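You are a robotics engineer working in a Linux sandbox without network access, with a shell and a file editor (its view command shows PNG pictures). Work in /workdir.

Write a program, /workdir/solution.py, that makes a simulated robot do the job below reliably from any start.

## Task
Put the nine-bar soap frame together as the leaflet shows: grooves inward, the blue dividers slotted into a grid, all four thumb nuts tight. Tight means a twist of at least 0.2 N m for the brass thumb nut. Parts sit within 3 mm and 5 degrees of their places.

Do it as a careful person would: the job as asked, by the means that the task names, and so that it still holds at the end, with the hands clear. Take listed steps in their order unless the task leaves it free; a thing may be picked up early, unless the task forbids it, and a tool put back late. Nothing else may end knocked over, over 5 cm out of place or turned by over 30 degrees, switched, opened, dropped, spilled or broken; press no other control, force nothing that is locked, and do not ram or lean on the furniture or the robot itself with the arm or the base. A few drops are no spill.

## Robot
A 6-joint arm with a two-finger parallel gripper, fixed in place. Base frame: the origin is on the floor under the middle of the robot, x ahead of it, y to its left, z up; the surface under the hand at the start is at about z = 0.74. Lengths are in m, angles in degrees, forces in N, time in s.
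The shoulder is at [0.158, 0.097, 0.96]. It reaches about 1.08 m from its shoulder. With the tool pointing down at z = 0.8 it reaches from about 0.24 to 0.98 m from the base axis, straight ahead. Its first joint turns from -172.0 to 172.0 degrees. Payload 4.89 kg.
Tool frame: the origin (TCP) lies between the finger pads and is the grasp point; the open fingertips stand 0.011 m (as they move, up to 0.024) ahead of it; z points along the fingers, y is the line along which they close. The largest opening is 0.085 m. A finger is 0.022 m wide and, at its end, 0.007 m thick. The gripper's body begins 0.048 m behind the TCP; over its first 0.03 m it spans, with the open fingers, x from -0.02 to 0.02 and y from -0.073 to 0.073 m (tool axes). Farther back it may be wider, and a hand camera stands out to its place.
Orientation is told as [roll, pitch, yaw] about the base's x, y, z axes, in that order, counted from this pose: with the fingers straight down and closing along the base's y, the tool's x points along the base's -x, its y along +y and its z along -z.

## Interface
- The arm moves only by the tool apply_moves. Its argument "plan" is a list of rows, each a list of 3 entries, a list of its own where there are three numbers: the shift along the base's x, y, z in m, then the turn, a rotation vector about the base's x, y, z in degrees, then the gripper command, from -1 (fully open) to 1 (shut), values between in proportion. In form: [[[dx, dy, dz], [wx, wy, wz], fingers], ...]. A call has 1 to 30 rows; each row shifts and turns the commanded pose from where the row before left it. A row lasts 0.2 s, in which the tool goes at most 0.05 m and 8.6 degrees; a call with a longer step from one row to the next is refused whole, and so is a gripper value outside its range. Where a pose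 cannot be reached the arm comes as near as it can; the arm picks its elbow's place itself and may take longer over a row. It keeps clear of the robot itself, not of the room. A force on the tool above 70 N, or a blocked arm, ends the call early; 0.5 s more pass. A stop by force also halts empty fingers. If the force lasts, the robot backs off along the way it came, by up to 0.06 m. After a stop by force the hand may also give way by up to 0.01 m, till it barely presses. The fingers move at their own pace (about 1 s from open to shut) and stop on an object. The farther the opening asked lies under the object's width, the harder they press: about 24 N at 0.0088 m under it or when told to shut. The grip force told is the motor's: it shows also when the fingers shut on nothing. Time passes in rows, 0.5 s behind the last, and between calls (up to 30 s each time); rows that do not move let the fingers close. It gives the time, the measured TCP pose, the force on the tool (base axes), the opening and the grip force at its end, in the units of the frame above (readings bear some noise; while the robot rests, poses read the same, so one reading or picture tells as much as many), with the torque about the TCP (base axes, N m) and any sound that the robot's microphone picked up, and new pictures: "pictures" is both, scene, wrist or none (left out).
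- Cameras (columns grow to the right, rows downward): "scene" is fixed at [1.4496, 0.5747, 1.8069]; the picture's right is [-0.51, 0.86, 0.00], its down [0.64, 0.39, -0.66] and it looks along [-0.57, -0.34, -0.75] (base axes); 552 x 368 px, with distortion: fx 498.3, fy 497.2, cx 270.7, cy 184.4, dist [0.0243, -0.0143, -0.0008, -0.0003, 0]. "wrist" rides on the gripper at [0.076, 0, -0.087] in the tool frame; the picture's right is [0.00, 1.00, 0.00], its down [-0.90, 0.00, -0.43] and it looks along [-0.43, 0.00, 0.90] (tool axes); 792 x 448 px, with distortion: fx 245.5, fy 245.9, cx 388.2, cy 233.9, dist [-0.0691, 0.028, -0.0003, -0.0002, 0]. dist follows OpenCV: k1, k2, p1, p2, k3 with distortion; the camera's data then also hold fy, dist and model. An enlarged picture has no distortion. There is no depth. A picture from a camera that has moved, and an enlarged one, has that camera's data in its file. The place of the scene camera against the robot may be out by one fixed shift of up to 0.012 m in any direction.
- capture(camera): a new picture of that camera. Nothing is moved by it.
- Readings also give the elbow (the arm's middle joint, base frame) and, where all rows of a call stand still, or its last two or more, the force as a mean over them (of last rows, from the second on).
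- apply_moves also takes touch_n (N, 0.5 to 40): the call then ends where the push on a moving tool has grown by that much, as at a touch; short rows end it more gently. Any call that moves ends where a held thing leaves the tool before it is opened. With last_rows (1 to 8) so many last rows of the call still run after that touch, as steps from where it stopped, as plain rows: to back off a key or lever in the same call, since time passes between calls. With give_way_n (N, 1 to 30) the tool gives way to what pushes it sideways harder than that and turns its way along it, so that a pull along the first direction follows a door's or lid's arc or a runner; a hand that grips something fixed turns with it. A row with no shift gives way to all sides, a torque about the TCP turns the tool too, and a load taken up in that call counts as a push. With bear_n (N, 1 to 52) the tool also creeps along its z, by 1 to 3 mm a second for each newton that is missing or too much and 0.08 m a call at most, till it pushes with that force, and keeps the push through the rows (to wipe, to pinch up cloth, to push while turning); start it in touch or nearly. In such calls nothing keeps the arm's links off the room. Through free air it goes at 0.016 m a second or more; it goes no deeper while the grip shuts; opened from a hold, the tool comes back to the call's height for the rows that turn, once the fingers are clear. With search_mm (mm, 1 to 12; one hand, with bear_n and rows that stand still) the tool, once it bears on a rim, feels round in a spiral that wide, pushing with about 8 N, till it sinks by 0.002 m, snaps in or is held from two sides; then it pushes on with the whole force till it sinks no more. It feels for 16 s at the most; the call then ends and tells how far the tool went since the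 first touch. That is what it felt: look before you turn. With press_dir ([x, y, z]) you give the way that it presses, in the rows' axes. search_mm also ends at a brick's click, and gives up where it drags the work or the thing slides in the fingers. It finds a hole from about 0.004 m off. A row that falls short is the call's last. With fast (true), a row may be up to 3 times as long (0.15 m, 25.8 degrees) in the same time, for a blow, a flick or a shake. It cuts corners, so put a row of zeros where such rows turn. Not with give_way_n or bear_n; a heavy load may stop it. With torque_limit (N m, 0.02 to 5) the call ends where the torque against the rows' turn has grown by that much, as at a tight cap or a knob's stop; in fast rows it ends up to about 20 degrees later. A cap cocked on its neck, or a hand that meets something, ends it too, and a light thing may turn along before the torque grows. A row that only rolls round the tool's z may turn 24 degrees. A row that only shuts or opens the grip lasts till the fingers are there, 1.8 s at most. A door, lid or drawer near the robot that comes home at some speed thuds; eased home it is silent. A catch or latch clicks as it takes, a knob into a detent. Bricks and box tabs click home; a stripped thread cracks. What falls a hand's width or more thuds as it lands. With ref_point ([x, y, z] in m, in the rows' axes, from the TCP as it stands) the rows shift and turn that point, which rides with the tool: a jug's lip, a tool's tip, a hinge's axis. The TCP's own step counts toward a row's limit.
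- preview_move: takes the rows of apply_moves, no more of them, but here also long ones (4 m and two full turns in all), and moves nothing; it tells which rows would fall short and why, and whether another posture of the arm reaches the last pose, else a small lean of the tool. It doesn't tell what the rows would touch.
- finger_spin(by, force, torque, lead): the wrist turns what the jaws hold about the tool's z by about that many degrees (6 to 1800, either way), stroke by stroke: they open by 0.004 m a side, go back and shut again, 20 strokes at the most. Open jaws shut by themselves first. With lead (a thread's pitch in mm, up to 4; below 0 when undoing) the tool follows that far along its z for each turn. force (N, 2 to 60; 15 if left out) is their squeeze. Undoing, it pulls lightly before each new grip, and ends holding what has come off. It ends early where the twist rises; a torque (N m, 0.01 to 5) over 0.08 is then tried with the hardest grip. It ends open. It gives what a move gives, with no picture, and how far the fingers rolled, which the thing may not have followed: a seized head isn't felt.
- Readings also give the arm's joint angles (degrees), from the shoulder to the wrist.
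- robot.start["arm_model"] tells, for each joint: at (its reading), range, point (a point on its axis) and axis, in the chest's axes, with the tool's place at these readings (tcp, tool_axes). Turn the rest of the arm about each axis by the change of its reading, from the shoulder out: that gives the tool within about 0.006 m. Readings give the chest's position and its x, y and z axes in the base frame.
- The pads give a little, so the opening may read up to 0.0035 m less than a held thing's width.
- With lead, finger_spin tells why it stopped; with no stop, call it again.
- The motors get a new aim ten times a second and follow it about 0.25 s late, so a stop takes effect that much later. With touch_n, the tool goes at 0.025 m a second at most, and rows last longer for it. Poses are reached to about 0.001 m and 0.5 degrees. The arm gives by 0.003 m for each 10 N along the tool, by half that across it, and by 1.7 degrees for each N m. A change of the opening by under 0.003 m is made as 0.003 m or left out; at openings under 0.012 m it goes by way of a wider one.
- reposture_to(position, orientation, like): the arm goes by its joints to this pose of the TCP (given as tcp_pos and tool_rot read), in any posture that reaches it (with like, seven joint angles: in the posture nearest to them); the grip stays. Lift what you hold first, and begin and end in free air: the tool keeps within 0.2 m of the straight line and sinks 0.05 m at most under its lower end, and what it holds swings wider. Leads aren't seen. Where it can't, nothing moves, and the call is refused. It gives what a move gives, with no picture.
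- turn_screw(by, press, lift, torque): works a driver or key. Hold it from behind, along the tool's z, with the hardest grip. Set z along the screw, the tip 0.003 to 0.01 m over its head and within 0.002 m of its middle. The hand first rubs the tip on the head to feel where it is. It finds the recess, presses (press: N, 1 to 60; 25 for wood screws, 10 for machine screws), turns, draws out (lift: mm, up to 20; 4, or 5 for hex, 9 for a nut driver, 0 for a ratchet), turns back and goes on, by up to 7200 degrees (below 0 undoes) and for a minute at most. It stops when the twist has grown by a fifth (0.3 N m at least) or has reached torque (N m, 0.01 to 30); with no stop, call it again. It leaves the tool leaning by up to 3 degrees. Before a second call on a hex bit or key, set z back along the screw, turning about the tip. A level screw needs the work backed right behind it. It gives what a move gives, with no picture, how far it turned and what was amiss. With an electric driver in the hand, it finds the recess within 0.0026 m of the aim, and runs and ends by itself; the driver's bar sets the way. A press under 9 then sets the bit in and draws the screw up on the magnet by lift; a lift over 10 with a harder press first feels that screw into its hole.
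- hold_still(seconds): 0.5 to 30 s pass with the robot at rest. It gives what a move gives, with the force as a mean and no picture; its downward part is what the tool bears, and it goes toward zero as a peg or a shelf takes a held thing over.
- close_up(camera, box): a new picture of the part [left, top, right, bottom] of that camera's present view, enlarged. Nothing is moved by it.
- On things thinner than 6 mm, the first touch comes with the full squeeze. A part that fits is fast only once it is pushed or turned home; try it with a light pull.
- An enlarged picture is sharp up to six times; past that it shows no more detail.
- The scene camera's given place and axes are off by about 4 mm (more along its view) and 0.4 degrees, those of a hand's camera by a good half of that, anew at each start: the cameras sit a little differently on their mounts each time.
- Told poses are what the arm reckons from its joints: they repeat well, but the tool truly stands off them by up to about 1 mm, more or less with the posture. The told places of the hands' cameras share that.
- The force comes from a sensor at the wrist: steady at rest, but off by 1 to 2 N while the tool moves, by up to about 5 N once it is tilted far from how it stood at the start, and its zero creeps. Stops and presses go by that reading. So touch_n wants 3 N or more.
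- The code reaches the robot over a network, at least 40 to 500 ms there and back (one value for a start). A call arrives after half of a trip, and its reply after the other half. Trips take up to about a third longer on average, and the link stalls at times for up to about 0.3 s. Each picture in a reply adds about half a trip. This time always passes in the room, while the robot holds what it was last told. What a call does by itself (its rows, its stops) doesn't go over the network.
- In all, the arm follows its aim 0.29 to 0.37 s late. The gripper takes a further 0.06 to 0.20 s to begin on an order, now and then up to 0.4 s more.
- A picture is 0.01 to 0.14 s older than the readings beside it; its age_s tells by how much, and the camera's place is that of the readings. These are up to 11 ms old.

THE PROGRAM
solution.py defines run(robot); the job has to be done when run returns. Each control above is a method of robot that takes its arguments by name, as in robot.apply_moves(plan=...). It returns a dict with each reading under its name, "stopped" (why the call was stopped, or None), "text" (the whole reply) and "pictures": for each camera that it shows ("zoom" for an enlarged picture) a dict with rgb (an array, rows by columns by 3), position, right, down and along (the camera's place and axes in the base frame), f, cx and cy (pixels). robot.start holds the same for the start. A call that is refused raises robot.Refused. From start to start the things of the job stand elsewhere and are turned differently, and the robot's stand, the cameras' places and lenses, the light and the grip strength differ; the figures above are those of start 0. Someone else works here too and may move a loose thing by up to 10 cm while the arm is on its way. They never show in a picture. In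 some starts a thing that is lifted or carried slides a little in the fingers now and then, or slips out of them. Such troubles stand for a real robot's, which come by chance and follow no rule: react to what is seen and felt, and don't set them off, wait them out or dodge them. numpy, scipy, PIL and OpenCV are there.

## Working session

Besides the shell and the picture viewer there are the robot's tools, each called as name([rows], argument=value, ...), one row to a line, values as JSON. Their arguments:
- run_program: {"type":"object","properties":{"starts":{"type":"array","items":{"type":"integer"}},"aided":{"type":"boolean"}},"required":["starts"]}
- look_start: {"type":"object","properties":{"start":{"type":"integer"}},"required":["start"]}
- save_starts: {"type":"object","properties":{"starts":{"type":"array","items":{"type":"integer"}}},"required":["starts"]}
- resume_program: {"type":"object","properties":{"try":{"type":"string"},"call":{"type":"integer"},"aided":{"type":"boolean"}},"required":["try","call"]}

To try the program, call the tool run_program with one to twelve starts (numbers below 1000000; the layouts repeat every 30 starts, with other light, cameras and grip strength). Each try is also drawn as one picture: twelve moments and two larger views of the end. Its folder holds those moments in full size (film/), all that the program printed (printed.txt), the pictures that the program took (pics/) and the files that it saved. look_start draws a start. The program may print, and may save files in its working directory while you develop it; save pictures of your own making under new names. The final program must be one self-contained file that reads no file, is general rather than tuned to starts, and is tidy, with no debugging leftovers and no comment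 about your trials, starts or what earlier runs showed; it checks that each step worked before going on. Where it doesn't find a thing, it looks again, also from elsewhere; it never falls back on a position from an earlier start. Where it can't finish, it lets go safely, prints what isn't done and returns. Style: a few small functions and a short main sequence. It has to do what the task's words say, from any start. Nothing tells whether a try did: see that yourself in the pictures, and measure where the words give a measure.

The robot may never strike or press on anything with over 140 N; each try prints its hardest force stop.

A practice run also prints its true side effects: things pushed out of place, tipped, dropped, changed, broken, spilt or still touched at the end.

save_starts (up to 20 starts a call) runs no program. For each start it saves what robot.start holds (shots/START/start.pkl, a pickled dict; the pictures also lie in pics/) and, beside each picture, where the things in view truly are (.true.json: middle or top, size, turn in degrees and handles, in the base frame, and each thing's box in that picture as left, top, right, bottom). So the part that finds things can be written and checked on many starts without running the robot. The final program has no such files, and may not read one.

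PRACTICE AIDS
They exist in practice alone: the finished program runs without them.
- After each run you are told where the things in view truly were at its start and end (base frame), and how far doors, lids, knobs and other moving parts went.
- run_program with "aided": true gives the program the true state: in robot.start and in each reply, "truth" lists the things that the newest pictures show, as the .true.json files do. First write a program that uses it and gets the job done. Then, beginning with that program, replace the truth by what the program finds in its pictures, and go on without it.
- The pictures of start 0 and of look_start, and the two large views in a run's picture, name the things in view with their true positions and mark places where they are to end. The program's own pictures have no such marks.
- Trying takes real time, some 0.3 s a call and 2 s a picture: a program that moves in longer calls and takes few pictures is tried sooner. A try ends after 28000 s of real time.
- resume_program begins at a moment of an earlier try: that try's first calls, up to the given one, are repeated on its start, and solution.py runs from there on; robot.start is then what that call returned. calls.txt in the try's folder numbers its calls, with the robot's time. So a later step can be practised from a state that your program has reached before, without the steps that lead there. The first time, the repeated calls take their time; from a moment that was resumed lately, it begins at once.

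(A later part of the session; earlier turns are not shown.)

run_program(starts=[84,72], aided=true)

```text
start 84: the program ran to its end; ended at 740 s after 352 calls; force stops 0; side effects: none; picture: runs/037_start84/film.png
truly, at the start (base frame, m): frame base middle [0.749, -0.032, 0.779], turned 176.0 degrees; long wall middle [0.94, 0.002, 0.765], turned 90.0 degrees; end wall middle [0.898, -0.178, 0.765], turned 180.0 degrees; long divider strip middle [0.557, -0.006, 0.78], turned -87.0 degrees; short divider strip middle [0.491, -0.009, 0.78], turned -87.0 degrees; long wall middle [1.012, 0.017, 0.765], turned 81.0 degrees; end wall middle [0.495, -0.176, 0.765], turned 11.0 degrees; long divider strip middle [0.523, -0.007, 0.78], turned -87.0 degrees; short divider strip middle [0.457, -0.011, 0.78], turned -87.0 degrees; brass thumb nut middle [0.602, 0.108, 0.748], turned 173.0 degrees; brass thumb nut middle [0.661, 0.162, 0.748], turned -67.0 degrees; brass thumb nut middle [0.425, 0.123, 0.748], turned 175.0 degrees; brass thumb nut middle [0.841, 0.153, 0.748], turned -90.0 degrees; leaflet middle [0.672, -0.34, 0.873], turned -173.0 degrees
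truly, at the end (base frame, m): frame base middle [0.745, -0.027, 0.779], turned 177.0 degrees; long wall middle [0.94, 0.002, 0.765], turned 90.0 degrees; end wall middle [0.898, -0.178, 0.765], turned 180.0 degrees; long divider strip middle [0.557, -0.006, 0.78], turned -87.0 degrees; short divider strip middle [0.491, -0.009, 0.78], turned -87.0 degrees; long wall middle [1.012, 0.017, 0.765], turned 81.0 degrees; end wall middle [0.495, -0.176, 0.765], turned 11.0 degrees; long divider strip middle [0.523, -0.007, 0.78], turned -87.0 degrees; short divider strip middle [0.457, -0.011, 0.78], turned -87.0 degrees; brass thumb nut middle [0.642, 0.093, 0.753], turned -14.0 degrees; brass thumb nut middle [0.729, -0.019, 0.764], turned 154.0 degrees; brass thumb nut middle [0.675, -0.027, 0.764], turned -2.0 degrees; brass thumb nut middle [0.77, -0.02, 0.764], turned -54.0 degrees; divider holder middle [0.506, -0.008, 0.752], turned -177.0 degrees; leaflet middle [0.68, -0.377, 0.873], turned -173.0 degrees

start 72: the program ran to its end; ended at 865 s after 478 calls; force stops 0; side effects: none; picture: runs/037_start72/film.png
truly, at the start (base frame, m): frame base middle [0.726, 0.035, 0.779], turned -179.0 degrees; long wall middle [0.941, 0.055, 0.765], turned 102.0 degrees; end wall middle [0.901, -0.139, 0.765], turned -162.0 degrees; long divider strip middle [0.528, 0.017, 0.78], turned -88.0 degrees; short divider strip middle [0.461, 0.015, 0.78], turned -88.0 degrees; long wall middle [1.107, 0.02, 0.765], turned 91.0 degrees; end wall middle [0.706, -0.132, 0.765], turned -20.0 degrees; long divider strip middle [0.494, 0.016, 0.78], turned -88.0 degrees; short divider strip middle [0.427, 0.014, 0.78], turned -88.0 degrees;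 brass thumb nut middle [0.832, 0.226, 0.748], turned 88.0 degrees; brass thumb nut middle [0.774, 0.186, 0.748], turned -131.0 degrees; brass thumb nut middle [0.447, 0.178, 0.748], turned -26.0 degrees; brass thumb nut middle [0.635, 0.184, 0.748], turned -47.0 degrees; divider holder middle [0.477, 0.016, 0.752], turned -178.0 degrees
truly, at the end (base frame, m): frame base middle [0.734, 0.055, 0.779], turned -171.0 degrees; long wall middle [0.941, 0.055, 0.765], turned 102.0 degrees; end wall middle [0.902, -0.14, 0.765], turned -162.0 degrees; long divider strip middle [0.528, 0.017, 0.78], turned -88.0 degrees; short divider strip middle [0.461, 0.015, 0.78], turned -88.0 degrees; long wall middle [1.107, 0.02, 0.765], turned 91.0 degrees; end wall middle [0.728, -0.076, 0.765], turned -3.0 degrees; long divider strip middle [0.494, 0.016, 0.78], turned -88.0 degrees; short divider strip middle [0.427, 0.014, 0.78], turned -88.0 degrees; brass thumb nut middle [0.766, 0.071, 0.764], turned -21.0 degrees; brass thumb nut middle [0.662, 0.038, 0.764], turned -13.0 degrees; brass thumb nut middle [0.867, -0.128, 0.753], turned -108.0 degrees; brass thumb nut middle [0.711, 0.059, 0.764], turned -19.0 degrees; divider holder middle [0.477, 0.016, 0.752], turned -178.0 degrees; leaflet middle [0.698, -0.337, 0.873], turned -175.0 degrees
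```

```bash
cd /workdir; grep -h -E "NUT|CYCLE|TROUBLE|STOP" runs/037_start84/log.txt runs/037_start72/log.txt | cut -c1-330
```

```text
[30] STOP stopped in row 8: the held thing left the tool; the commanded pose is now the measured one [0.6324, 0.089, 0.8558] 0.0
[30] TROUBLE the arm was stopped on its way: stopped in row 8: the held thing left the tool; the commanded pose is now the measured one
[56] NUT 1 ([0.776, -0.024, 0.764], 180, [0.756, 0.772])
[74] CYCLE extra 2 z -2.5 [-2.4, -1.3, 0.2] grip 41.2 HELD [([3.5, 0.5, 18.7], 180), ([3.8, -0.0, 18.4], 180), ([3.9, -0.1, 18.6], 90), ([3.4, -0.4, 18.5], 90), ([3.5, 0.0, 19.1], 90), ([3.6, -0.2, 19.0], 180)]
[80] NUT 1 ([0.776, -0.024, 0.764], 180, [0.756, 0.772])
[95] CYCLE extra 0 z 0.4 [-2.7, -1.2, -0.3] grip 40.9 HELD [([4.6, -0.2, 21.2], 180), ([4.1, -0.3, 21.3], 180), ([3.9, 0.5, 22.0], 90), ([4.3, -0.2, 21.1], 90), ([4.3, 0.5, 21.6], 90), ([4.2, -0.0, 22.0], 180)]
[101] NUT 1 ([0.776, -0.023, 0.764], 180, [0.756, 0.772])
[116] CYCLE extra 2 z -1.8 [-2.2, -1.3, -0.1] grip 41.1 HELD [([4.4, 0.2, 18.9], 180), ([4.9, -0.4, 19.0], 180), ([4.8, 0.1, 18.5], 90), ([4.8, 0.0, 18.0], 90), ([4.7, 0.2, 18.3], 90), ([4.9, -0.2, 18.3], 180)]
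[122] NUT 1 ([0.776, -0.023, 0.764], 180, [0.756, 0.772])
[138] CYCLE extra 0 z 0.3 [-2.3, -1.5, -0.2] grip 40.8 HELD [([5.0, -0.0, 20.9], 180), ([4.9, -0.1, 20.7], 180), ([5.0, -0.2, 21.2], 90), ([4.4, 0.0, 20.6], 90), ([4.6, 0.5, 21.4], 90), ([5.2, 0.1, 20.6], 180)]
[144] NUT 1 ([0.776, -0.023, 0.764], 180, [0.756, 0.772])
[160] CYCLE extra 2 z -2.5 [-2.4, -1.5, 1.0] grip 41.1 HELD [([3.7, -0.2, 18.9], 180), ([3.8, 0.3, 18.5], 180), ([4.0, -0.1, 19.4], 90), ([2.9, -0.4, 18.8], 90), ([3.6, 0.2, 19.1], 90), ([3.9, -0.1, 19.0], 180)]
[166] NUT 1 ([0.776, -0.023, 0.764], 180, [0.756, 0.772])
[172] STOP stopped in row 6: the held thing left the tool; the commanded pose is now the measured one [0.7743, -0.0281, 0.8142] 0.0
[173] CYCLE extra 0 z -0.4 [-2.3, -1.2, -0.2] grip 14.5 LOST [([4.4, -0.2, 20.4], 180), ([22.8, 1.9, 44.8], 180)]
[200] NUT 2 ([0.727, -0.02, 0.764], 180, [0.756, 0.772])
[216] CYCLE extra 2 z -2.0 [-2.3, -1.5, -0.2] grip 41.6 HELD [None, ([4.1, 0.1, 18.8], 180), ([3.9, -0.2, 19.5], 90), ([4.1, 0.2, 19.4], 90), ([4.2, -0.5, 19.1], 90), ([3.9, -0.0, 19.2], 180)]
[222] NUT 2 ([0.727, -0.021, 0.764], 180, [0.756, 0.772])
[238] CYCLE extra 0 z -0.4 [-2.5, -1.6, 0.2] grip 40.8 HELD [([5.1, 0.1, 20.2], 180), ([5.2, -0.2, 19.9], 180), ([5.1, 0.3, 20.6], 90), ([4.5, -0.4, 20.4], 90), ([4.7, 0.0, 20.6], 90), ([4.9, -0.1, 20.4], 180)]
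[244] NUT 2 ([0.727, -0.021, 0.764], 180, [0.756, 0.772])
[259] CYCLE extra 2 z -2.2 [-2.1, -1.3, 0.9] grip 40.7 HELD [([3.6, -0.1, 19.0], 180), ([4.0, -0.0, 19.4], 180), ([3.5, 0.0, 19.7], 90), ([3.0, -0.1, 18.9], 90), ([3.0, -0.0, 18.7], 90), ([3.9, -0.6, 19.5], 180)]
[265] NUT 2 ([0.728, -0.021, 0.764], 180, [0.756, 0.772])
[282] CYCLE extra 0 z 0.4 [-1.6, -1.2, 0.6] grip 40.4 HELD [([5.3, 0.4, 20.9], 180), ([4.5, 0.1, 21.2], 180), ([4.6, 0.8, 21.1], 90), ([4.6, -0.1, 20.7], 90), ([4.4, 0.3, 21.0], 90), ([4.5, -0.3, 21.7], 180)]
[288] NUT 2 ([0.728, -0.02, 0.764], 180, [0.756, 0.772])
[304] CYCLE extra 2 z -1.7 [-2.6, -1.5, 0.1] grip 41.1 HELD [([3.5, 0.3, 19.6], 180), ([3.5, 0.2, 19.0], 180), ([3.6, -0.3, 19.5], 90), ([3.5, 0.5, 20.0], 90), ([3.1, -0.5, 19.3], 90), ([3.4, 0.0, 19.6], 180)]
[310] NUT 2 ([0.729, -0.02, 0.764], 180, [0.756, 0.772])
[327] CYCLE extra 0 z 0.3 [-2.4, -1.7, 0.0] grip 41.1 HELD [([5.0, -0.2, 20.9], 180), ([5.1, -0.0, 20.8], 180), ([4.3, -0.3, 21.8], 90), ([4.6, 0.4, 21.6], 90), ([4.7, 0.3, 21.4], 90), ([4.6, -0.4, 20.5], 180)]
[350] TROUBLE the arm was stopped on its way: it fell short
[49] NUT 0 ([0.652, 0.02, 0.764], 0, [0.756, 0.772])
[75] NUT 1 ([0.701, 0.044, 0.764], 180, [0.756, 0.772])
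[96] CYCLE extra 2 z -2.0 [-1.2, 0.7, -0.2] grip 31.3 HELD [([4.3, -0.2, 18.6], 180), ([4.5, 0.3, 18.5], 180), ([4.3, 0.4, 19.2], 90), ([4.4, -0.1, 19.1], 90), ([4.1, 0.3, 18.7], 90), ([4.6, -0.2, 18.5], 180)]
[102] NUT 1 ([0.7, 0.044, 0.764], 180, [0.756, 0.772])
[119] CYCLE extra 0 z 0.3 [-0.9, 0.6, 0.1] grip 30.4 HELD [([5.5, 0.7, 20.6], 180), ([5.4, 0.2, 20.5], 180), ([4.9, 0.3, 20.6], 90), ([4.6, 0.6, 20.6], 90), ([4.6, 0.7, 20.8], 90), ([5.5, 0.5, 21.1], 180)]
[125] NUT 1 ([0.701, 0.044, 0.764], 180, [0.756, 0.772])
[140] CYCLE extra 2 z -2.0 [-0.4, 0.7, -0.2] grip 30.4 HELD [([3.3, 0.5, 19.3], 180), ([3.0, 0.3, 20.1], 180), ([3.0, 0.4, 19.5], 90), ([3.1, 0.5, 19.5], 90), ([2.8, -0.0, 18.8], 90), ([2.9, -0.1, 20.0], 180)]
[146] NUT 1 ([0.701, 0.045, 0.764], 180, [0.756, 0.772])
[153] STOP stopped in row 6: the held thing left the tool; the commanded pose is now the measured one [0.6999, 0.0387, 0.8137] 0.0
[154] CYCLE extra 0 z -0.4 [-0.4, 1.2, 0.0] grip 14.9 LOST [([4.6, -0.0, 20.4], 180), ([22.3, 1.3, 44.5], 180)]
[181] NUT 2 ([0.754, 0.048, 0.764], 180, [0.756, 0.772])
[197] CYCLE extra 2 z -1.5 [-0.7, 0.0, -0.2] grip 30.3 HELD [([3.9, 0.3, 19.4], 180), ([4.0, -0.1, 18.6], 180), ([4.2, 0.1, 18.5], 90), ([4.3, 0.1, 19.4], 90), ([3.9, -0.2, 18.6], 90), ([4.2, 0.3, 19.5], 180)]
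[203] NUT 2 ([0.754, 0.048, 0.764], 180, [0.756, 0.772])
[218] CYCLE extra 0 z 0.5 [-0.7, -0.1, 0.0] grip 31.1 HELD [([5.3, -0.4, 20.9], 180), ([4.7, 0.0, 20.7], 180), ([5.7, -0.0, 21.0], 90), ([4.9, -0.0, 21.1], 90), ([4.9, 0.1, 20.5], 90), ([4.9, 0.3, 20.9], 180)]
[224] NUT 2 ([0.754, 0.047, 0.764], 180, [0.756, 0.772])
[241] CYCLE extra 2 z -1.6 [-0.6, 0.6, -0.1] grip 30.7 HELD [([3.5, 0.0, 19.5], 180), ([3.6, -0.2, 19.4], 180), ([3.2, -0.2, 18.8], 90), ([2.1, 0.5, 19.4], 91), ([1.9, 0.3, 18.8], 91), ([2.4, 0.4, 19.3], 179)]
[247] NUT 2 ([0.754, 0.049, 0.764], 180, [0.756, 0.772])
[265] CYCLE extra 0 z -0.2 [-0.7, 0.7, 0.2] grip 30.6 HELD [([5.1, -0.1, 20.3], 180), ([4.8, -0.3, 20.3], 180), ([4.5, -0.0, 19.8], 90), ([5.2, -0.1, 19.9], 90), ([4.8, 0.2, 19.5], 90), ([4.9, 0.3, 20.3], 180)]
[271] NUT 2 ([0.754, 0.049, 0.764], 180, [0.756, 0.772])
[289] CYCLE extra 2 z -1.9 [-0.9, 0.8, 0.4] grip 30.3 HELD [([4.1, -0.2, 18.8], 180), ([4.4, 0.4, 18.7], 180), ([3.9, -0.0, 18.5], 90), ([2.9, 0.2, 18.0], 91), ([2.6, 0.3, 18.4], 91), ([3.7, 0.2, 20.1], 180)]
[295] NUT 2 ([0.754, 0.05, 0.764], 180, [0.756, 0.772])
[312] CYCLE extra 0 z -0.5 [-1.4, 0.8, 0.2] grip 30.4 HELD [([4.9, -0.3, 20.0], 180), ([5.1, 0.2, 19.8], 180), ([4.2, 0.3, 20.0], 90), ([4.5, -0.3, 19.4], 90), ([4.3, -0.3, 20.6], 90), ([4.5, 0.2, 20.5], 180)]
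[346] NUT 3 ([0.766, 0.07, 0.764], 180, [0.756, 0.772])
[362] CYCLE extra 2 z -1.8 [-1.8, 0.8, 1.1] grip 30.5 HELD [([4.5, -0.2, 18.8], 180), ([4.7, -0.4, 19.4], 180), ([4.7, -0.0, 18.4], 90), ([4.7, 0.4, 18.4], 90), ([4.3, -0.3, 18.9], 90), ([5.0, 0.0, 18.8], 180)]
[368] NUT 3 ([0.766, 0.07, 0.764], 180, [0.756, 0.772])
[383] CYCLE extra 0 z -0.2 [-1.5, 0.6, 0.6] grip 31.6 HELD [([5.2, 0.1, 20.2], 180), ([5.3, -0.2, 20.5], 180), ([5.5, -0.0, 20.0], 90), ([5.7, -0.3, 20.5], 90), ([5.2, -0.1, 20.1], 90), ([5.1, 0.1, 20.3], 180)]
[389] NUT 3 ([0.766, 0.07, 0.764], 180, [0.756, 0.772])
[405] CYCLE extra 2 z -1.8 [-1.5, 0.2, 0.5] grip 30.7 HELD [([4.0, 0.2, 19.0], 180), ([3.9, -0.3, 19.0], 180), ([3.8, -0.0, 18.7], 90), ([4.3, -0.2, 18.9], 90), ([3.6, -0.6, 18.7], 90), ([4.2, -0.0, 19.1], 180)]
[411] NUT 3 ([0.766, 0.07, 0.764], 180, [0.756, 0.772])
[430] CYCLE extra 0 z -0.5 [-1.5, 0.4, 0.5] grip 31.1 HELD [([4.3, -0.1, 20.5], 180), ([3.8, 0.1, 20.7], 180), ([4.2, 0.0, 20.4], 90), ([3.8, 0.2, 20.3], 90), ([4.2, 0.2, 20.6], 90), ([4.1, 0.0, 20.8], 180)]
[436] NUT 3 ([0.766, 0.071, 0.764], 180, [0.756, 0.772])
[451] CYCLE extra 2 z -2.3 [-1.6, 0.9, 1.1] grip 30.8 HELD [([3.7, -0.1, 18.8], 180), ([4.1, 0.5, 18.7], 180), ([5.0, 0.0, 18.9], 90), ([3.9, 0.2, 18.3], 90), ([4.1, -0.3, 18.7], 90), ([4.8, -0.4, 18.0], 180)]
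[457] NUT 3 ([0.766, 0.071, 0.764], 180, [0.756, 0.772])
[472] CYCLE extra 0 z -0.5 [-1.4, 0.1, 0.9] grip 31.1 HELD [([4.5, -0.1, 20.3], 180), ([4.7, -0.3, 19.8], 180), ([4.6, 0.2, 20.5], 90), ([4.7, 0.1, 19.5], 90), ([4.5, -0.4, 20.2], 90), ([4.7, -0.4, 20.4], 180)]
```

```bash
cd /workdir/dev; ls; wc -l p*.py; cat build.py; cat p8_job.py
```

```text
base0.npy
build.py
drops.py
ed.py
fake.py
fake2.py
fake3.py
fake4.py
found024.pkl
found027.pkl
lib.py
mount0.npy
p1_geom.py
p2_shapes.py
p3_vision.py
p3b_fallen.py
p4_arm.py
p5_cam.py
p6_plan.py
p7_bench.py
p8_job.py
pic.py
t1.py
t10.py
t11.py
t12.py
t13.py
t14.py
t15.py
t16.py
t17.py
t18.py
t19.py
t2.py
t20.py
t21.py
t22.py
t23.py
t24.py
t25.py
t26.py
t27.py
t28.py
t3.py
t4.py
t5.py
t6.py
t7.py
t8.py
t9.py
x_drop.py
x_flat.py
x_inject.py
x_inject2.py
x_log.py
x_nut.py
x_q.py
x_survey.py
  132 p1_geom.py
  161 p2_shapes.py
  227 p3_vision.py
  182 p3b_fallen.py
  165 p4_arm.py
   43 p5_cam.py
  236 p6_plan.py
  335 p7_bench.py
  521 p8_job.py
   25 pic.py
 2027 total
import glob,sys,os
d=os.path.dirname(os.path.abspath(__file__))
src=''.join(open(f).read() for f in sorted(glob.glob(d+'/p[0-9]*.py'))).rstrip('\n')+'\n'
if len(sys.argv)==1: src=''.join(l for l in src.splitlines(True) if '#DBG' not in l)
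for extra in sys.argv[1:]: src+='\n\n'+open(os.path.join(d,extra)).read()
compile(src,'solution.py','exec')
open(d+'/../solution.py','w').write(src); print(len(src.splitlines()),'lines')
# ---------------------------------------------------------------- taking a part

def descend(arm, distance, step, touch, sway=0.0):
    """Lowers the tool till it has gone this far or touches, circling by sway. Returns how far it went."""
    start = arm.tool[2, 3]
    first = arm.tool  #DBG
    drops = np.linspace(0, max(distance, 0), int(max(distance, 0) / step) + 2)[1:]
    poses = [moved(arm.aim, (sway * np.cos(k), sway * np.sin(k), -drop)) for k, drop in enumerate(drops)]
    arm.follow(poses + 2 * [moved(arm.aim, -drops[-1] * UP)], touch_n=touch)
    note('  descend %.1f of %.1f' % ((start - arm.tool[2, 3]) / MM, distance / MM), arm.reply['stopped'] and arm.reply['stopped'][:18], arm.reply['ft_force'], arm.reply['wrist_torque'], change_of(inverse(first) @ arm.tool))  #DBG
    return start - arm.tool[2, 3]


def holds(arm, part):
    return -4 * MM < arm.width - part.width < 2.5 * MM and arm.width > 1 * MM


def check_hold(bench):
    if not holds(bench.arm, bench.held):
        raise Trouble(f"the {bench.held.shape.name} is no longer in the hand")


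def measure_grip(bench):
    """Fits the held part to the hand's picture. Returns how far it had turned in the fingers, in degrees.

    One picture tells a part's slant only if it is a long wall, and how far it has slid out of the fingers
    unless it is a short divider, whose end lies straight under the camera.
    """
    check_hold(bench)
    arm, part = bench.arm, bench.held
    before, top = part.grip, carry(part.grip, Part(part.shape, np.eye(4)).corners(0, (0, -15)))
    view = bench.eye.look(carry(arm.tool, np.maximum(top, (-0.02, -1, -1))))
    tool, best = bench.eye.tool_in(view), MATCH
    slants, slant_spread = ((0, -4, 4, -8, 8), 3) if part.shape is LONG_WALL else ((0,), 0.05)
    sinks, sink_spread = ((0,), 0.05) if part.shape is SHORT_DIVIDER else ((0, 6, 14, 22), 5)
    for sink, slant in product(sinks, slants):
        trial = Part(part.shape, tool @ pose((0, 0, sink * MM), (0, slant, 0)) @ before)
        match = fit([view], [trial], (0.3, 1, sink_spread, 0.3, slant_spread, 0.5), 4 * MM, about=tool).mean()
        if match > best:
            best, part.grip = match, inverse(tool) @ trial.pose
        if best > 0.85:
            break
    note('grip', round(best, 2), change_of(inverse(before) @ part.grip), 'now', place_of(part.grip) / MM, 'width %.1f' % (arm.width / MM))  #DBG
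    return tilt_of(inverse(before) @ part.grip)


def bother(arm, tool):
    """How far the hand has to turn and to go to this pose, with its last joint kept away from its stops."""
    now, then = arm.posture(arm.aim), arm.posture(tool)
    way = np.linalg.norm(place_of(tool) - place_of(arm.aim))
    return abs(then.roll - now.roll) + 3 * max(abs(then.roll) - 110, 0) + 200 * way if then.is_possible() else np.inf


def ways_to_seat(bench, shape, grip):
    """The free seats at which the arm can hold a part so gripped, each with the grip as it applies."""
    turns = (0,) if shape in WALLS else (0, 180) if shape in DIVIDERS else range(0, 360, 15)
    ways = []
    for seat, turn in product(bench.free_seats(shape), turns if lean_of(grip) < MOST_LEAN_TO_FIT else ()):
        turned = grip @ level(0, 0, 0, turn)
        tools = [moved(bench.base.pose @ seat, rise * MM * UP) @ inverse(turned) for rise in (0, shape.entry + 20)]
        ways.append((max(bother(bench.arm, tool) for tool in tools), (seat, turned)))
    return cheapest_first(ways)


def plan(bench, part):
    """The price and the best grasp for a loose part.

    One that has just missed, or that the arm can't bring to a seat, is second choice.
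    """
    def surcharge(tool, grip):
        missed = sum(np.linalg.norm(place_of(tool) - place_of(miss)) < 12 * MM and abs(tool[:3, 1] @ miss[:3, 1]) > 0.9
                     for miss in bench.misses)
        detour = 0 if ways_to_seat(bench, part.shape, grip) else 150 if part.shape in DIVIDERS else 12
        return 60 * missed + detour

    return best_grasp(bench.arm, part, bench.obstacles(but=part), surcharge)


def look_again(bench, part, grasp):
    """Follows a loose part in a new picture, and the grasp with it."""
    before = Part(part.shape, part.pose)
    view = bench.look(part.corners(15, (0,) if is_level(part.pose) else (0, -part.shape.size[2])))
    is_seen = part.shows_a_face() and unit(place_of(view.pose) - part.middle())[2] > 0.3
    match = best_way_round([view], part, bench.boxes(but=part)) if is_seen else 1
    turn = wrapped(turn_of(part.pose @ inverse(before.pose))[2], 180)
    note('approach', part.shape.name, (grasp.along, grasp.tip, grasp.rake), 'room %.0f cost %.0f' % (grasp.room, grasp.cost), round(match, 2), show(part.pose), (part.middle() - before.middle()) / MM, round(turn, 2), 'w %.0f' % (grasp.width() / MM))  #DBG
    if match < MATCH:
        raise Trouble(f"the {part.shape.name} is no longer where it was seen")
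    grasp.box = Box(level(*part.middle(), turn) @ pose(-before.middle()) @ grasp.box.pose, grasp.box.half)


def close_on(arm, part, grasp):
    """Shuts the fingers. A part that has to roll into line with them is given room for that by a slow rise."""
    part.home, part.square = part.pose, is_level(part.pose)
    part.width, part.grip = grasp.width(), grasp.grip(part, arm.tool)
    arm.set_opening(0)
    note('  closed', arm.width, arm.reply['gripper_force'], arm.reply['ft_force'], arm.reply['wrist_torque'])  #DBG
    for _ in range(abs(grasp.tip) // 5):
        if arm.width > part.width + 0.5 * MM:
            arm.move(moved(arm.aim, 6 * MM * UP), step=2 * MM)
            note('  rose', arm.width, arm.reply['gripper_force'], arm.reply['ft_force'], arm.reply['stopped'])  #DBG
    if not holds(arm, part):
        raise Trouble(f"the fingers did not get hold of the {part.shape.name}")


def take(bench, part, grasp):
    """Brings the open hand round a loose part, shuts it there and lifts."""
    arm = bench.arm
    tool, arm.opening = grasp.hand()
    bench.travel(backed(tool, LIFT))
    bench.loose.remove(part)
    look_again(bench, part, grasp)
    tool, opening = grasp.hand()
    arm.settle(backed(tool, 0.045), (0.6, 0.3, 1.0, 0.3, 0.3, 0.2))
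    try:
        arm.move(backed(arm.aim, -0.045), step=4 * MM, touch_n=6)
        if np.linalg.norm(place_of(arm.tool) - place_of(tool)) > 4 * MM:
            raise Trouble(f"the fingers met something on their way to the {part.shape.name}")
        look_again(bench, part, grasp)
        tool = arm.aim
        close_on(arm, part, grasp)
    except Trouble:
        if arm.opening == 0:
            arm.move(tool, step=4 * MM, touch_n=6)
        arm.set_opening(opening)
        arm.move(backed(arm.aim, LIFT), step=0.01)
        raise
    bench.held = part
    arm.rise_to(arm.aim[2, 3] + (0.03 if part.shape is NUT else LIFT), step=0.01)
    note('  lifted', arm.width, arm.reply['stopped'], arm.reply['ft_force'], arm.reply['wrist_torque'])  #DBG
    check_hold(bench)
    if lean_of(part.grip) < MOST_LEAN_TO_FIT:
        measure_grip(bench)


def drag_clear(bench, tool, way):
    """Presses the shut fingertips on a part that can't be grasped, and drags it, unless it catches, into the open."""
    arm, stretches = bench.arm, int(np.linalg.norm(way) / 0.025) + 1
    note('drag', way, place_of(tool), yaw_and_lean(tool))  #DBG
    arm.opening, bench.misses = 0, []
    bench.travel(backed(tool, LIFT))
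    arm.move(tool, step=4 * MM, touch_n=5)
    descend(arm, 0.015, 1 * MM, 5)
    for _ in range(stretches):
        arm.move(moved(arm.aim, way / stretches), step=3 * MM, bear_n=10, press_dir=[0, 0, -1])
        note('  dragged', arm.reply['tcp_pos'], arm.reply['ft_force'], arm.reply['stopped'])  #DBG
        if np.hypot(*arm.reply["ft_force"][:2]) > 8:
            break
    arm.aim = arm.tool
    arm.move(backed(arm.aim, LIFT), step=0.01)


def pick(bench, shape):
    """Takes the loose part of this shape that is nearest and easiest to get at; first one that lies on the frame."""
    above_base, plans = block(bench.base.pose, (-145, 145), (-100, 100), (0, 100)), []
    for part in bench.waiting(shape):
        (price, grasp), distance = plan(bench, part), above_base.distance(part.box().surface(0.01)).min()
        plans.append((price + (100 * distance if distance > 0 else -1000), grasp, part))
    if not plans:
        raise Trouble(f"no {shape.name} is to be seen")
    _, grasp, part = min(plans, key=lambda plan: plan[0])
    bench.last_pose = part.pose
    drag = (not grasp or len(bench.misses) > 1) and best_drag(bench.arm, part, bench.obstacles(but=part))
    if drag or not grasp:
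        if drag:
            drag_clear(bench, *drag)
        bench.loose.remove(part)
        raise Trouble(f"the {shape.name} lay where it could not be grasped")
    if not is_level(part.pose):
        bench.misses.append(grasp.hand()[0])
    take(bench, part, grasp)
    bench.misses = []


def let_go(bench):
    arm = bench.arm
    arm.set_opening(bench.held.width + 11 * MM)
    arm.move(backed(arm.aim, 0.04), step=0.01)
    bench.held = None


def spots_for(bench, shape):
    """Level places on which a part may be set down, to be taken anew."""
    if shape is NUT:
        return [level(x, y, TABLE_Z, yaw) for x, y, _ in bench.places for yaw in range(0, 360, 30)]
    if shape in WALLS:
        return [bench.base.pose @ level(0, 0, 0, yaw) for yaw in (15, -15, 165, -165)]
    if shape is LONG_DIVIDER:
        ledges = LONG_WALL.seats
    else:
        ledges = [seat @ pose((0, y, 0)) for seat in bench.free_seats(shape) for y in (0.015, -0.01, -0.035)]
    return [bench.base.pose @ ledge @ level(0, 0, 0, yaw) for ledge in ledges for yaw in (0, 180)]


def best_place(bench):
    """Where the held part is best set down, so that the next grasp gets it nearer to its seat."""
    arm, part, obstacles = bench.arm, bench.held, bench.obstacles()
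    places = [(price, spot @ stance) for price, stance in stances(part.shape) for spot in spots_for(bench, part.shape)
              if price or part.shape not in DIVIDERS]
    places.append((300, part.home))
    choices = []
    for price, place in places + [(price + 40, moved(place, 3 * MM * UP)) for price, place in places]:
        tool, placed = place @ inverse(part.grip), Part(part.shape, place)
        is_free = all(other.box().distance(placed.box().surface(0.01)).min() > 8 * MM for other in bench.loose)
        if lean_of(tool) < MOST_LEAN_AT_REST and is_free:
            price += tightness(arm, tool, part.width + 11 * MM, placed, obstacles)
            price += bother(arm, tool) / 20 if part.shape is NUT else 0
            choices.append((price + abs(abs(arm.posture(tool).roll) - 90) / 50, placed))
    least, best = np.inf, None
    for price, placed in sorted(choices, key=lambda choice: choice[0])[:40]:
        if 100 <= price < least - 30:
            price += min(plan(bench, placed)[0], 500)
        elif best:
            break
        if price < least:
            least, best = price, placed
    if not best:
        raise Trouble(f"there is no room to set the {part.shape.name} down")
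    note('set down', part.shape.name, round(least), best.middle() / MM, turn_of(best.pose))  #DBG
    return best.pose


def set_down(bench):
    """Sets the held part down.

    If it touches early, it has slid along the fingers. A nut that is not stood upright may roll or topple.
    """
    arm, part = bench.arm, bench.held
    place = best_place(bench)
    tool = place @ inverse(part.grip)
    bench.travel(moved(tool, 0.02 * UP))
    descend(arm, 0.03, 1 * MM, 4)
    check_hold(bench)
    slide = np.clip((arm.tool[2, 3] + 1 * MM - tool[2, 3]) / -tool[2, 2], 0, 8 * MM)
    part.pose = moved(place, slide * tool[:3, 2] * (1, 1, 0))
    note('  early %.1f' % ((arm.tool[2, 3] - tool[2, 3]) / MM))  #DBG
    come_to_rest(part)
    let_go(bench)
    if part.shape is NUT and not is_level(place):
        bench.find_lost(part.middle())
    else:
        bench.loose.append(part)


# ---------------------------------------------------------------- fitting a part

def level_in_hand(bench):
    """Presses the held divider on top of a wall, which sets it square in the fingers."""
    arm, part = bench.arm, bench.held
    height = part.shape.size[2] * MM
    spots = [wall.pose @ level(0, -2 * MM, height, yaw) for wall in bench.fitted for yaw in (0, 180)
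             if wall.shape in WALLS and wall.shape.size[0] > part.shape.size[0]]
    spot = min(spots, key=lambda spot: bother(arm, moved(spot, 0.07 * UP) @ inverse(part.grip)))
    bench.travel(moved(spot, 0.07 * UP) @ inverse(part.grip))
    descend(arm, 0.085, 1.5 * MM, 7)
    check_hold(bench)
    part.square, part.grip = True, inverse(arm.tool) @ spot
    note('levelled', place_of(part.grip) / MM)  #DBG
    measure_grip(bench)


def tool_over(bench, seat, height):
    """The pose of the tool that holds its part this high over the seat."""
    return moved(bench.seat_pose(bench.held.shape, seat), height * UP) @ inverse(bench.held.grip)


def carry_round(bench, seat, height):
    """Takes the held nut low round the frame, and then slowly in over its stud: it could not be got out of a cell."""
    arm, obstacles = bench.arm, bench.obstacles()
    (x, y, _), (stud_x, stud_y, _) = carry(inverse(bench.base.pose), place_of(arm.aim)), place_of(seat)
    lane, end = np.copysign(0.16, y), np.copysign(0.2, stud_x)
    corners = [(x, lane)] if abs(y) < 0.13 else []
    for corner in corners + ([(stud_x, lane)] if lane * stud_y > 0 else [(end, lane), (end, stud_y)]):
        places = [bench.base.pose @ level(*corner, z * MM) for z in range(30, 121, 10)]
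        tools = [arm.within_reach(place @ inverse(bench.held.grip)) for place in places]
        bench.travel(next((tool for tool in tools if bench.is_clear(tool, obstacles)), tools[-1]))
    measure_grip(bench)
    arm.rise_to(tool_over(bench, seat, height)[2, 3])
    if arm.move(tool_over(bench, seat, height), step=5 * MM, touch_n=6):
        raise Trouble("a thumb nut did not get over its stud")


def hover(bench, seat, height):
    """Holds the part exactly this high over its seat."""
    arm, is_nut = bench.arm, bench.held.shape is NUT
    if is_nut:
        carry_round(bench, seat, height)
    else:
        bench.travel(arm.within_reach(tool_over(bench, seat, height + 0.045)))
    if bench.refit_frame([bench.look(bench.frame_points())]).max() < MATCH:
        raise Trouble("the frame is no longer where it was seen")
    if not is_nut:
        arm.move(tool_over(bench, seat, height + 0.012), step=0.01)
    measure_grip(bench)
    arm.settle(tool_over(bench, seat, height))


def lower_wall(bench, seat, sway):
    """Lowers the held wall into its seat, unless it catches. Tells whether it went in."""
    arm, shape = bench.arm, bench.held.shape
    depth = (shape.entry + 5) * MM
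    hover(bench, seat, depth)
    gone = descend(arm, 12 * MM, 0.5 * MM if sway else 1 * MM, 8 if sway else 4, sway)
    if gone < 10 * MM or measure_grip(bench) > 0.6:
        return False
    gone += descend(arm, depth - gone - 5 * MM, 2.5 * MM, 8)
    gone += descend(arm, depth - gone + 2 * MM, 1 * MM, 5)
    if gone < depth - 2 * MM and (shape is LONG_WALL or gone > depth - 9 * MM):
        gone += arm.press(10, give_way_n=2)
    return gone > depth - 9 * MM


def lower_divider(bench, seat, sway):
    """Lowers the held divider into its seat. One that catches stops farther short than one that has slid unseen."""
    arm, shape = bench.arm, bench.held.shape
    depth = (shape.entry + 15) * MM
    hover(bench, seat, depth)
    gone = descend(arm, depth - 40 * MM, 0.7 * MM if sway else 1.5 * MM, 8, sway)
    gone += descend(arm, depth - gone - 10 * MM, 2 * MM, 8)
    gone += descend(arm, depth - gone + 4 * MM, 1 * MM, 6)
    return gone > depth - (30 if shape is SHORT_DIVIDER else 14) * MM


def lower_nut(bench, seat, sway):
    """Lowers the held nut over its stud, onto the start of the thread. Tells whether it got there."""
    depth = (NUT.entry + 5 - THREAD) * MM
    hover(bench, seat, depth + THREAD * MM)
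    gone = descend(bench.arm, depth + 2 * MM, 0.5 * MM if sway else 1 * MM, 5, sway)
    if gone < depth - 2.5 * MM:
        gone += bench.arm.press(8, search_mm=4)
    return depth - 2.5 * MM < gone < depth + 4 * MM


def draw_within_reach(bench):
    """Slides the frame nearer, by the end wall in the hand, if the arm could not stand over all the studs."""
    arm = bench.arm
    over_studs = [hand_down(carry(bench.base.pose @ seat, 0.045 * UP), 0) for seat in NUT.seats]
    shortfall = 10 * MM - min(arm.posture(tool).slack for tool in over_studs)
    if shortfall > 0:
        along, start = bench.base.pose[:3, 0], place_of(arm.tool)
        way = np.sign(along @ (arm.shoulder - start)) * (1.1 * shortfall + 3 * MM)
        arm.move(moved(arm.aim, way * along), step=2 * MM)
        note('dragged', shortfall, place_of(arm.tool) - start, arm.reply['ft_force'], arm.reply['stopped'])  #DBG
        motion = pose((place_of(arm.tool) - start) * (1, 1, 0))
        bench.shift_frame(motion)
        bench.held.pose = motion @ bench.held.pose


def screw_down(bench, nut):
    """Runs a nut down its stud till it is tight enough, and turns on till it is quite tight or the fingers slip."""
    arm, top = bench.arm, place_of(nut.pose)
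    yaw = arm.posture(hand_down(top, 0)).swing + 75
    arm.opening = 0.04
    bench.travel(hand_down(top + 0.045 * UP, yaw))
    seen = Part(NUT, moved(nut.pose, THREAD * MM / 2 * UP))
    match = fit([bench.look(seen.corners(15))], [seen], (0.5, 0.5, 4, 1, 1, 0.01), 5 * MM).mean()
    note('on stud', round(match, 2), change_of(inverse(nut.pose) @ seen.pose))  #DBG
    if match < MATCH:
        bench.fitted.remove(nut)
        raise Trouble("a thumb nut is not on its stud")
    for height in (18, 15, 14, 14, 14, 14):
        arm.settle(hand_down(top + height * MM * UP, yaw), (0.4, 0.4, 1.0, 0.3, 0.3, 5))
        nut.tight = arm.spin(1800, TIGHT_ENOUGH) >= TIGHT_ENOUGH
        if nut.tight or arm.width < 0.03:
            break
    if nut.tight:
        arm.spin(150, TIGHT)
    arm.set_opening(0.04)
    arm.move(moved(arm.aim, 0.04 * UP), step=0.01)
    if not nut.tight:
        raise Trouble("a thumb nut does not get tight")


def is_plain(part):
    """Tells whether a held wall or nut was taken from where it stood level, and a wall square and near its middle."""
    x, _, z = place_of(part.grip) / MM
    return part.square and (part.shape is NUT or abs(x) < 20 and -16 < z < 4 and lean_of(part.grip) < 4)


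def get_ready(bench, shape):
    """Gets a part into the hand so that it can be fitted, and returns its seat.

    One that is awkwardly held is set down and taken anew.
    """
    for _ in range(7):
        if not bench.held:
            pick(bench, shape)
        part = bench.held
        if shape in DIVIDERS and lean_of(part.grip) < MOST_LEAN_TO_FIT and not part.square:
            level_in_hand(bench)
        if (shape in DIVIDERS or is_plain(part)) and (ways := ways_to_seat(bench, shape, part.grip)):
            seat, part.grip = ways[0]
            return seat
        set_down(bench)
    raise Trouble(f"no good grip on the {shape.name}")


def install(bench, shape):
    """Takes a part and fits it. Where it catches, it is squared in the hand and felt in, circling ever wider."""
    arm = bench.arm
    lower = lower_wall if shape in WALLS else lower_divider if shape in DIVIDERS else lower_nut
    for sway in (0, 1.0, 1.5, 2.0):
        seat = get_ready(bench, shape)
        went_in = lower(bench, seat, sway * MM)
        check_hold(bench)
        if went_in:
            break
        arm.rise_to(LOW_LOOK_Z + 0.03, step=0.005)
        if shape in DIVIDERS:
            level_in_hand(bench)
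        else:
            set_down(bench)
    else:
        raise Trouble(f"the {shape.name} does not go into its place")
    part = bench.held
    part.seat, part.pose = seat, bench.seat_pose(shape, seat)
    if shape is NUT:
        part.pose = moved(part.pose, (place_of(arm.tool @ part.grip) - place_of(part.pose)) * (1, 1, 0))
    if shape is END_WALL:
        draw_within_reach(bench)
    let_go(bench)
    bench.fitted.append(part)
    if shape is NUT:
        screw_down(bench, part)


# ---------------------------------------------------------------- checking the work

def sits_home(bench, part, views):
    """Tells whether the views show a fitted part down in its seat."""
    seen = Part(part.shape, part.pose)
    match = fit(views, [seen], ANY_WAY, 4 * MM, bench.boxes(but=part))
    ends = carry(inverse(bench.base.pose @ part.seat) @ seen.pose, Part(part.shape, np.eye(4)).corners(0))
    note('check', part.shape.name, match, change_of(inverse(bench.base.pose @ part.seat) @ seen.pose), ends[:, 2] / MM)  #DBG
    return match.min() > MATCH and ends[:, 2].max() < 2 * MM


def press_home(bench, part):
    """Presses on both ends of a fitted wall or divider. Tells whether they are felt at the height of the seat."""
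    arm, heights = bench.arm, []
    arm.opening = 0
    for side in (-1, 1):
        spot = carry(bench.base.pose @ part.seat, (side * 0.36 * part.shape.size[0] * MM, 0, 0))
        swing = arm.posture(hand_down(spot, 0)).swing
        tool = hand_down(spot + fingertip(0) * MM * UP, swing + wrapped(yaw_of(part.pose) + 90 - swing, 180))
        bench.travel(moved(tool, 0.075 * UP))
        descend(arm, 0.085, 2 * MM, 15)
        heights.append(arm.tool[2, 3] - tool[2, 3])
    note('pressed', part.shape.name, np.array(heights) / MM)  #DBG
    return np.abs(heights).max() < 2.5 * MM


def inspect(bench):
    """Looks at the frame from both sides, and sets right what does not sit home."""
    bench.arm.opening = 0
    views = bench.looks_from([(0.05, 0.03, 90), (-0.05, -0.03, -90)], 0.96, bench.frame_points())
    bench.find_frame(views)
    for part in list(bench.fitted):
        if part.shape is NUT and not (sits_home(bench, part, views) and part.tight):
            screw_down(bench, part)
        elif part.shape is not NUT and not (sits_home(bench, part, views) or press_home(bench, part)):
            bench.fitted.remove(part)
            bench.loose.append(Part(part.shape, part.pose))
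            fit(views, bench.loose[-1:], ANY_WAY, 4 * MM)
            raise Trouble(f"a {part.shape.name} does not sit in its place")


def start_afresh(bench):
    """After a trouble: looks anew at the frame and the loose parts, and for lost ones first where the hand was."""
    scene = place_of(bench.arm.tool)
    if bench.held and not holds(bench.arm, bench.held):
        bench.last_pose, bench.held = bench.arm.tool @ bench.held.grip, None
    if not bench.held:
        bench.arm.opening = 0
    views = bench.overview()
    bench.find_frame(views)
    bench.forget_moved(views)
    bench.find_lost(scene)
    bench.follow_holder(views)


def complete(bench, shape):
    """One step of the leaflet: fits all parts of this shape and checks them. Gives up on a trouble that persists."""
    troubles = Counter()
    while max(troubles.values(), default=0) < 5:
        try:
            if troubles:
                start_afresh(bench)
            for kind in KIT[:KIT.index(shape) + 1]:
                while bench.free_seats(kind):
                    install(bench, kind)
            return inspect(bench)
        except Trouble as trouble:
            print("Trouble:", trouble)
            note('TROUBLE', trouble)  #DBG
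            troubles[str(trouble), len(bench.fitted)] += 1
    raise Trouble(f"the {shape.name}s are not all in place")


def withdraw(bench):
    """Puts down what the hand still holds, and takes the hand up and out of the way."""
    if bench.held and holds(bench.arm, bench.held):
        try:
            set_down(bench)
        except Trouble as trouble:
            print("Trouble:", trouble)
    bench.arm.rise_to(1.0)


def run(robot):
    bench = Bench(robot)
    steps = list(KIT)
    try:
        bench.survey()
        while steps:
            complete(bench, steps[0])
            del steps[0]
        print("The frame is together, and all four thumb nuts are tight.")
    except (Trouble, robot.Refused) as trouble:
        print(f"Stopped: {trouble}. Not done: the", ", ".join(f"{shape.name}s" for shape in steps))
    withdraw(bench)
```

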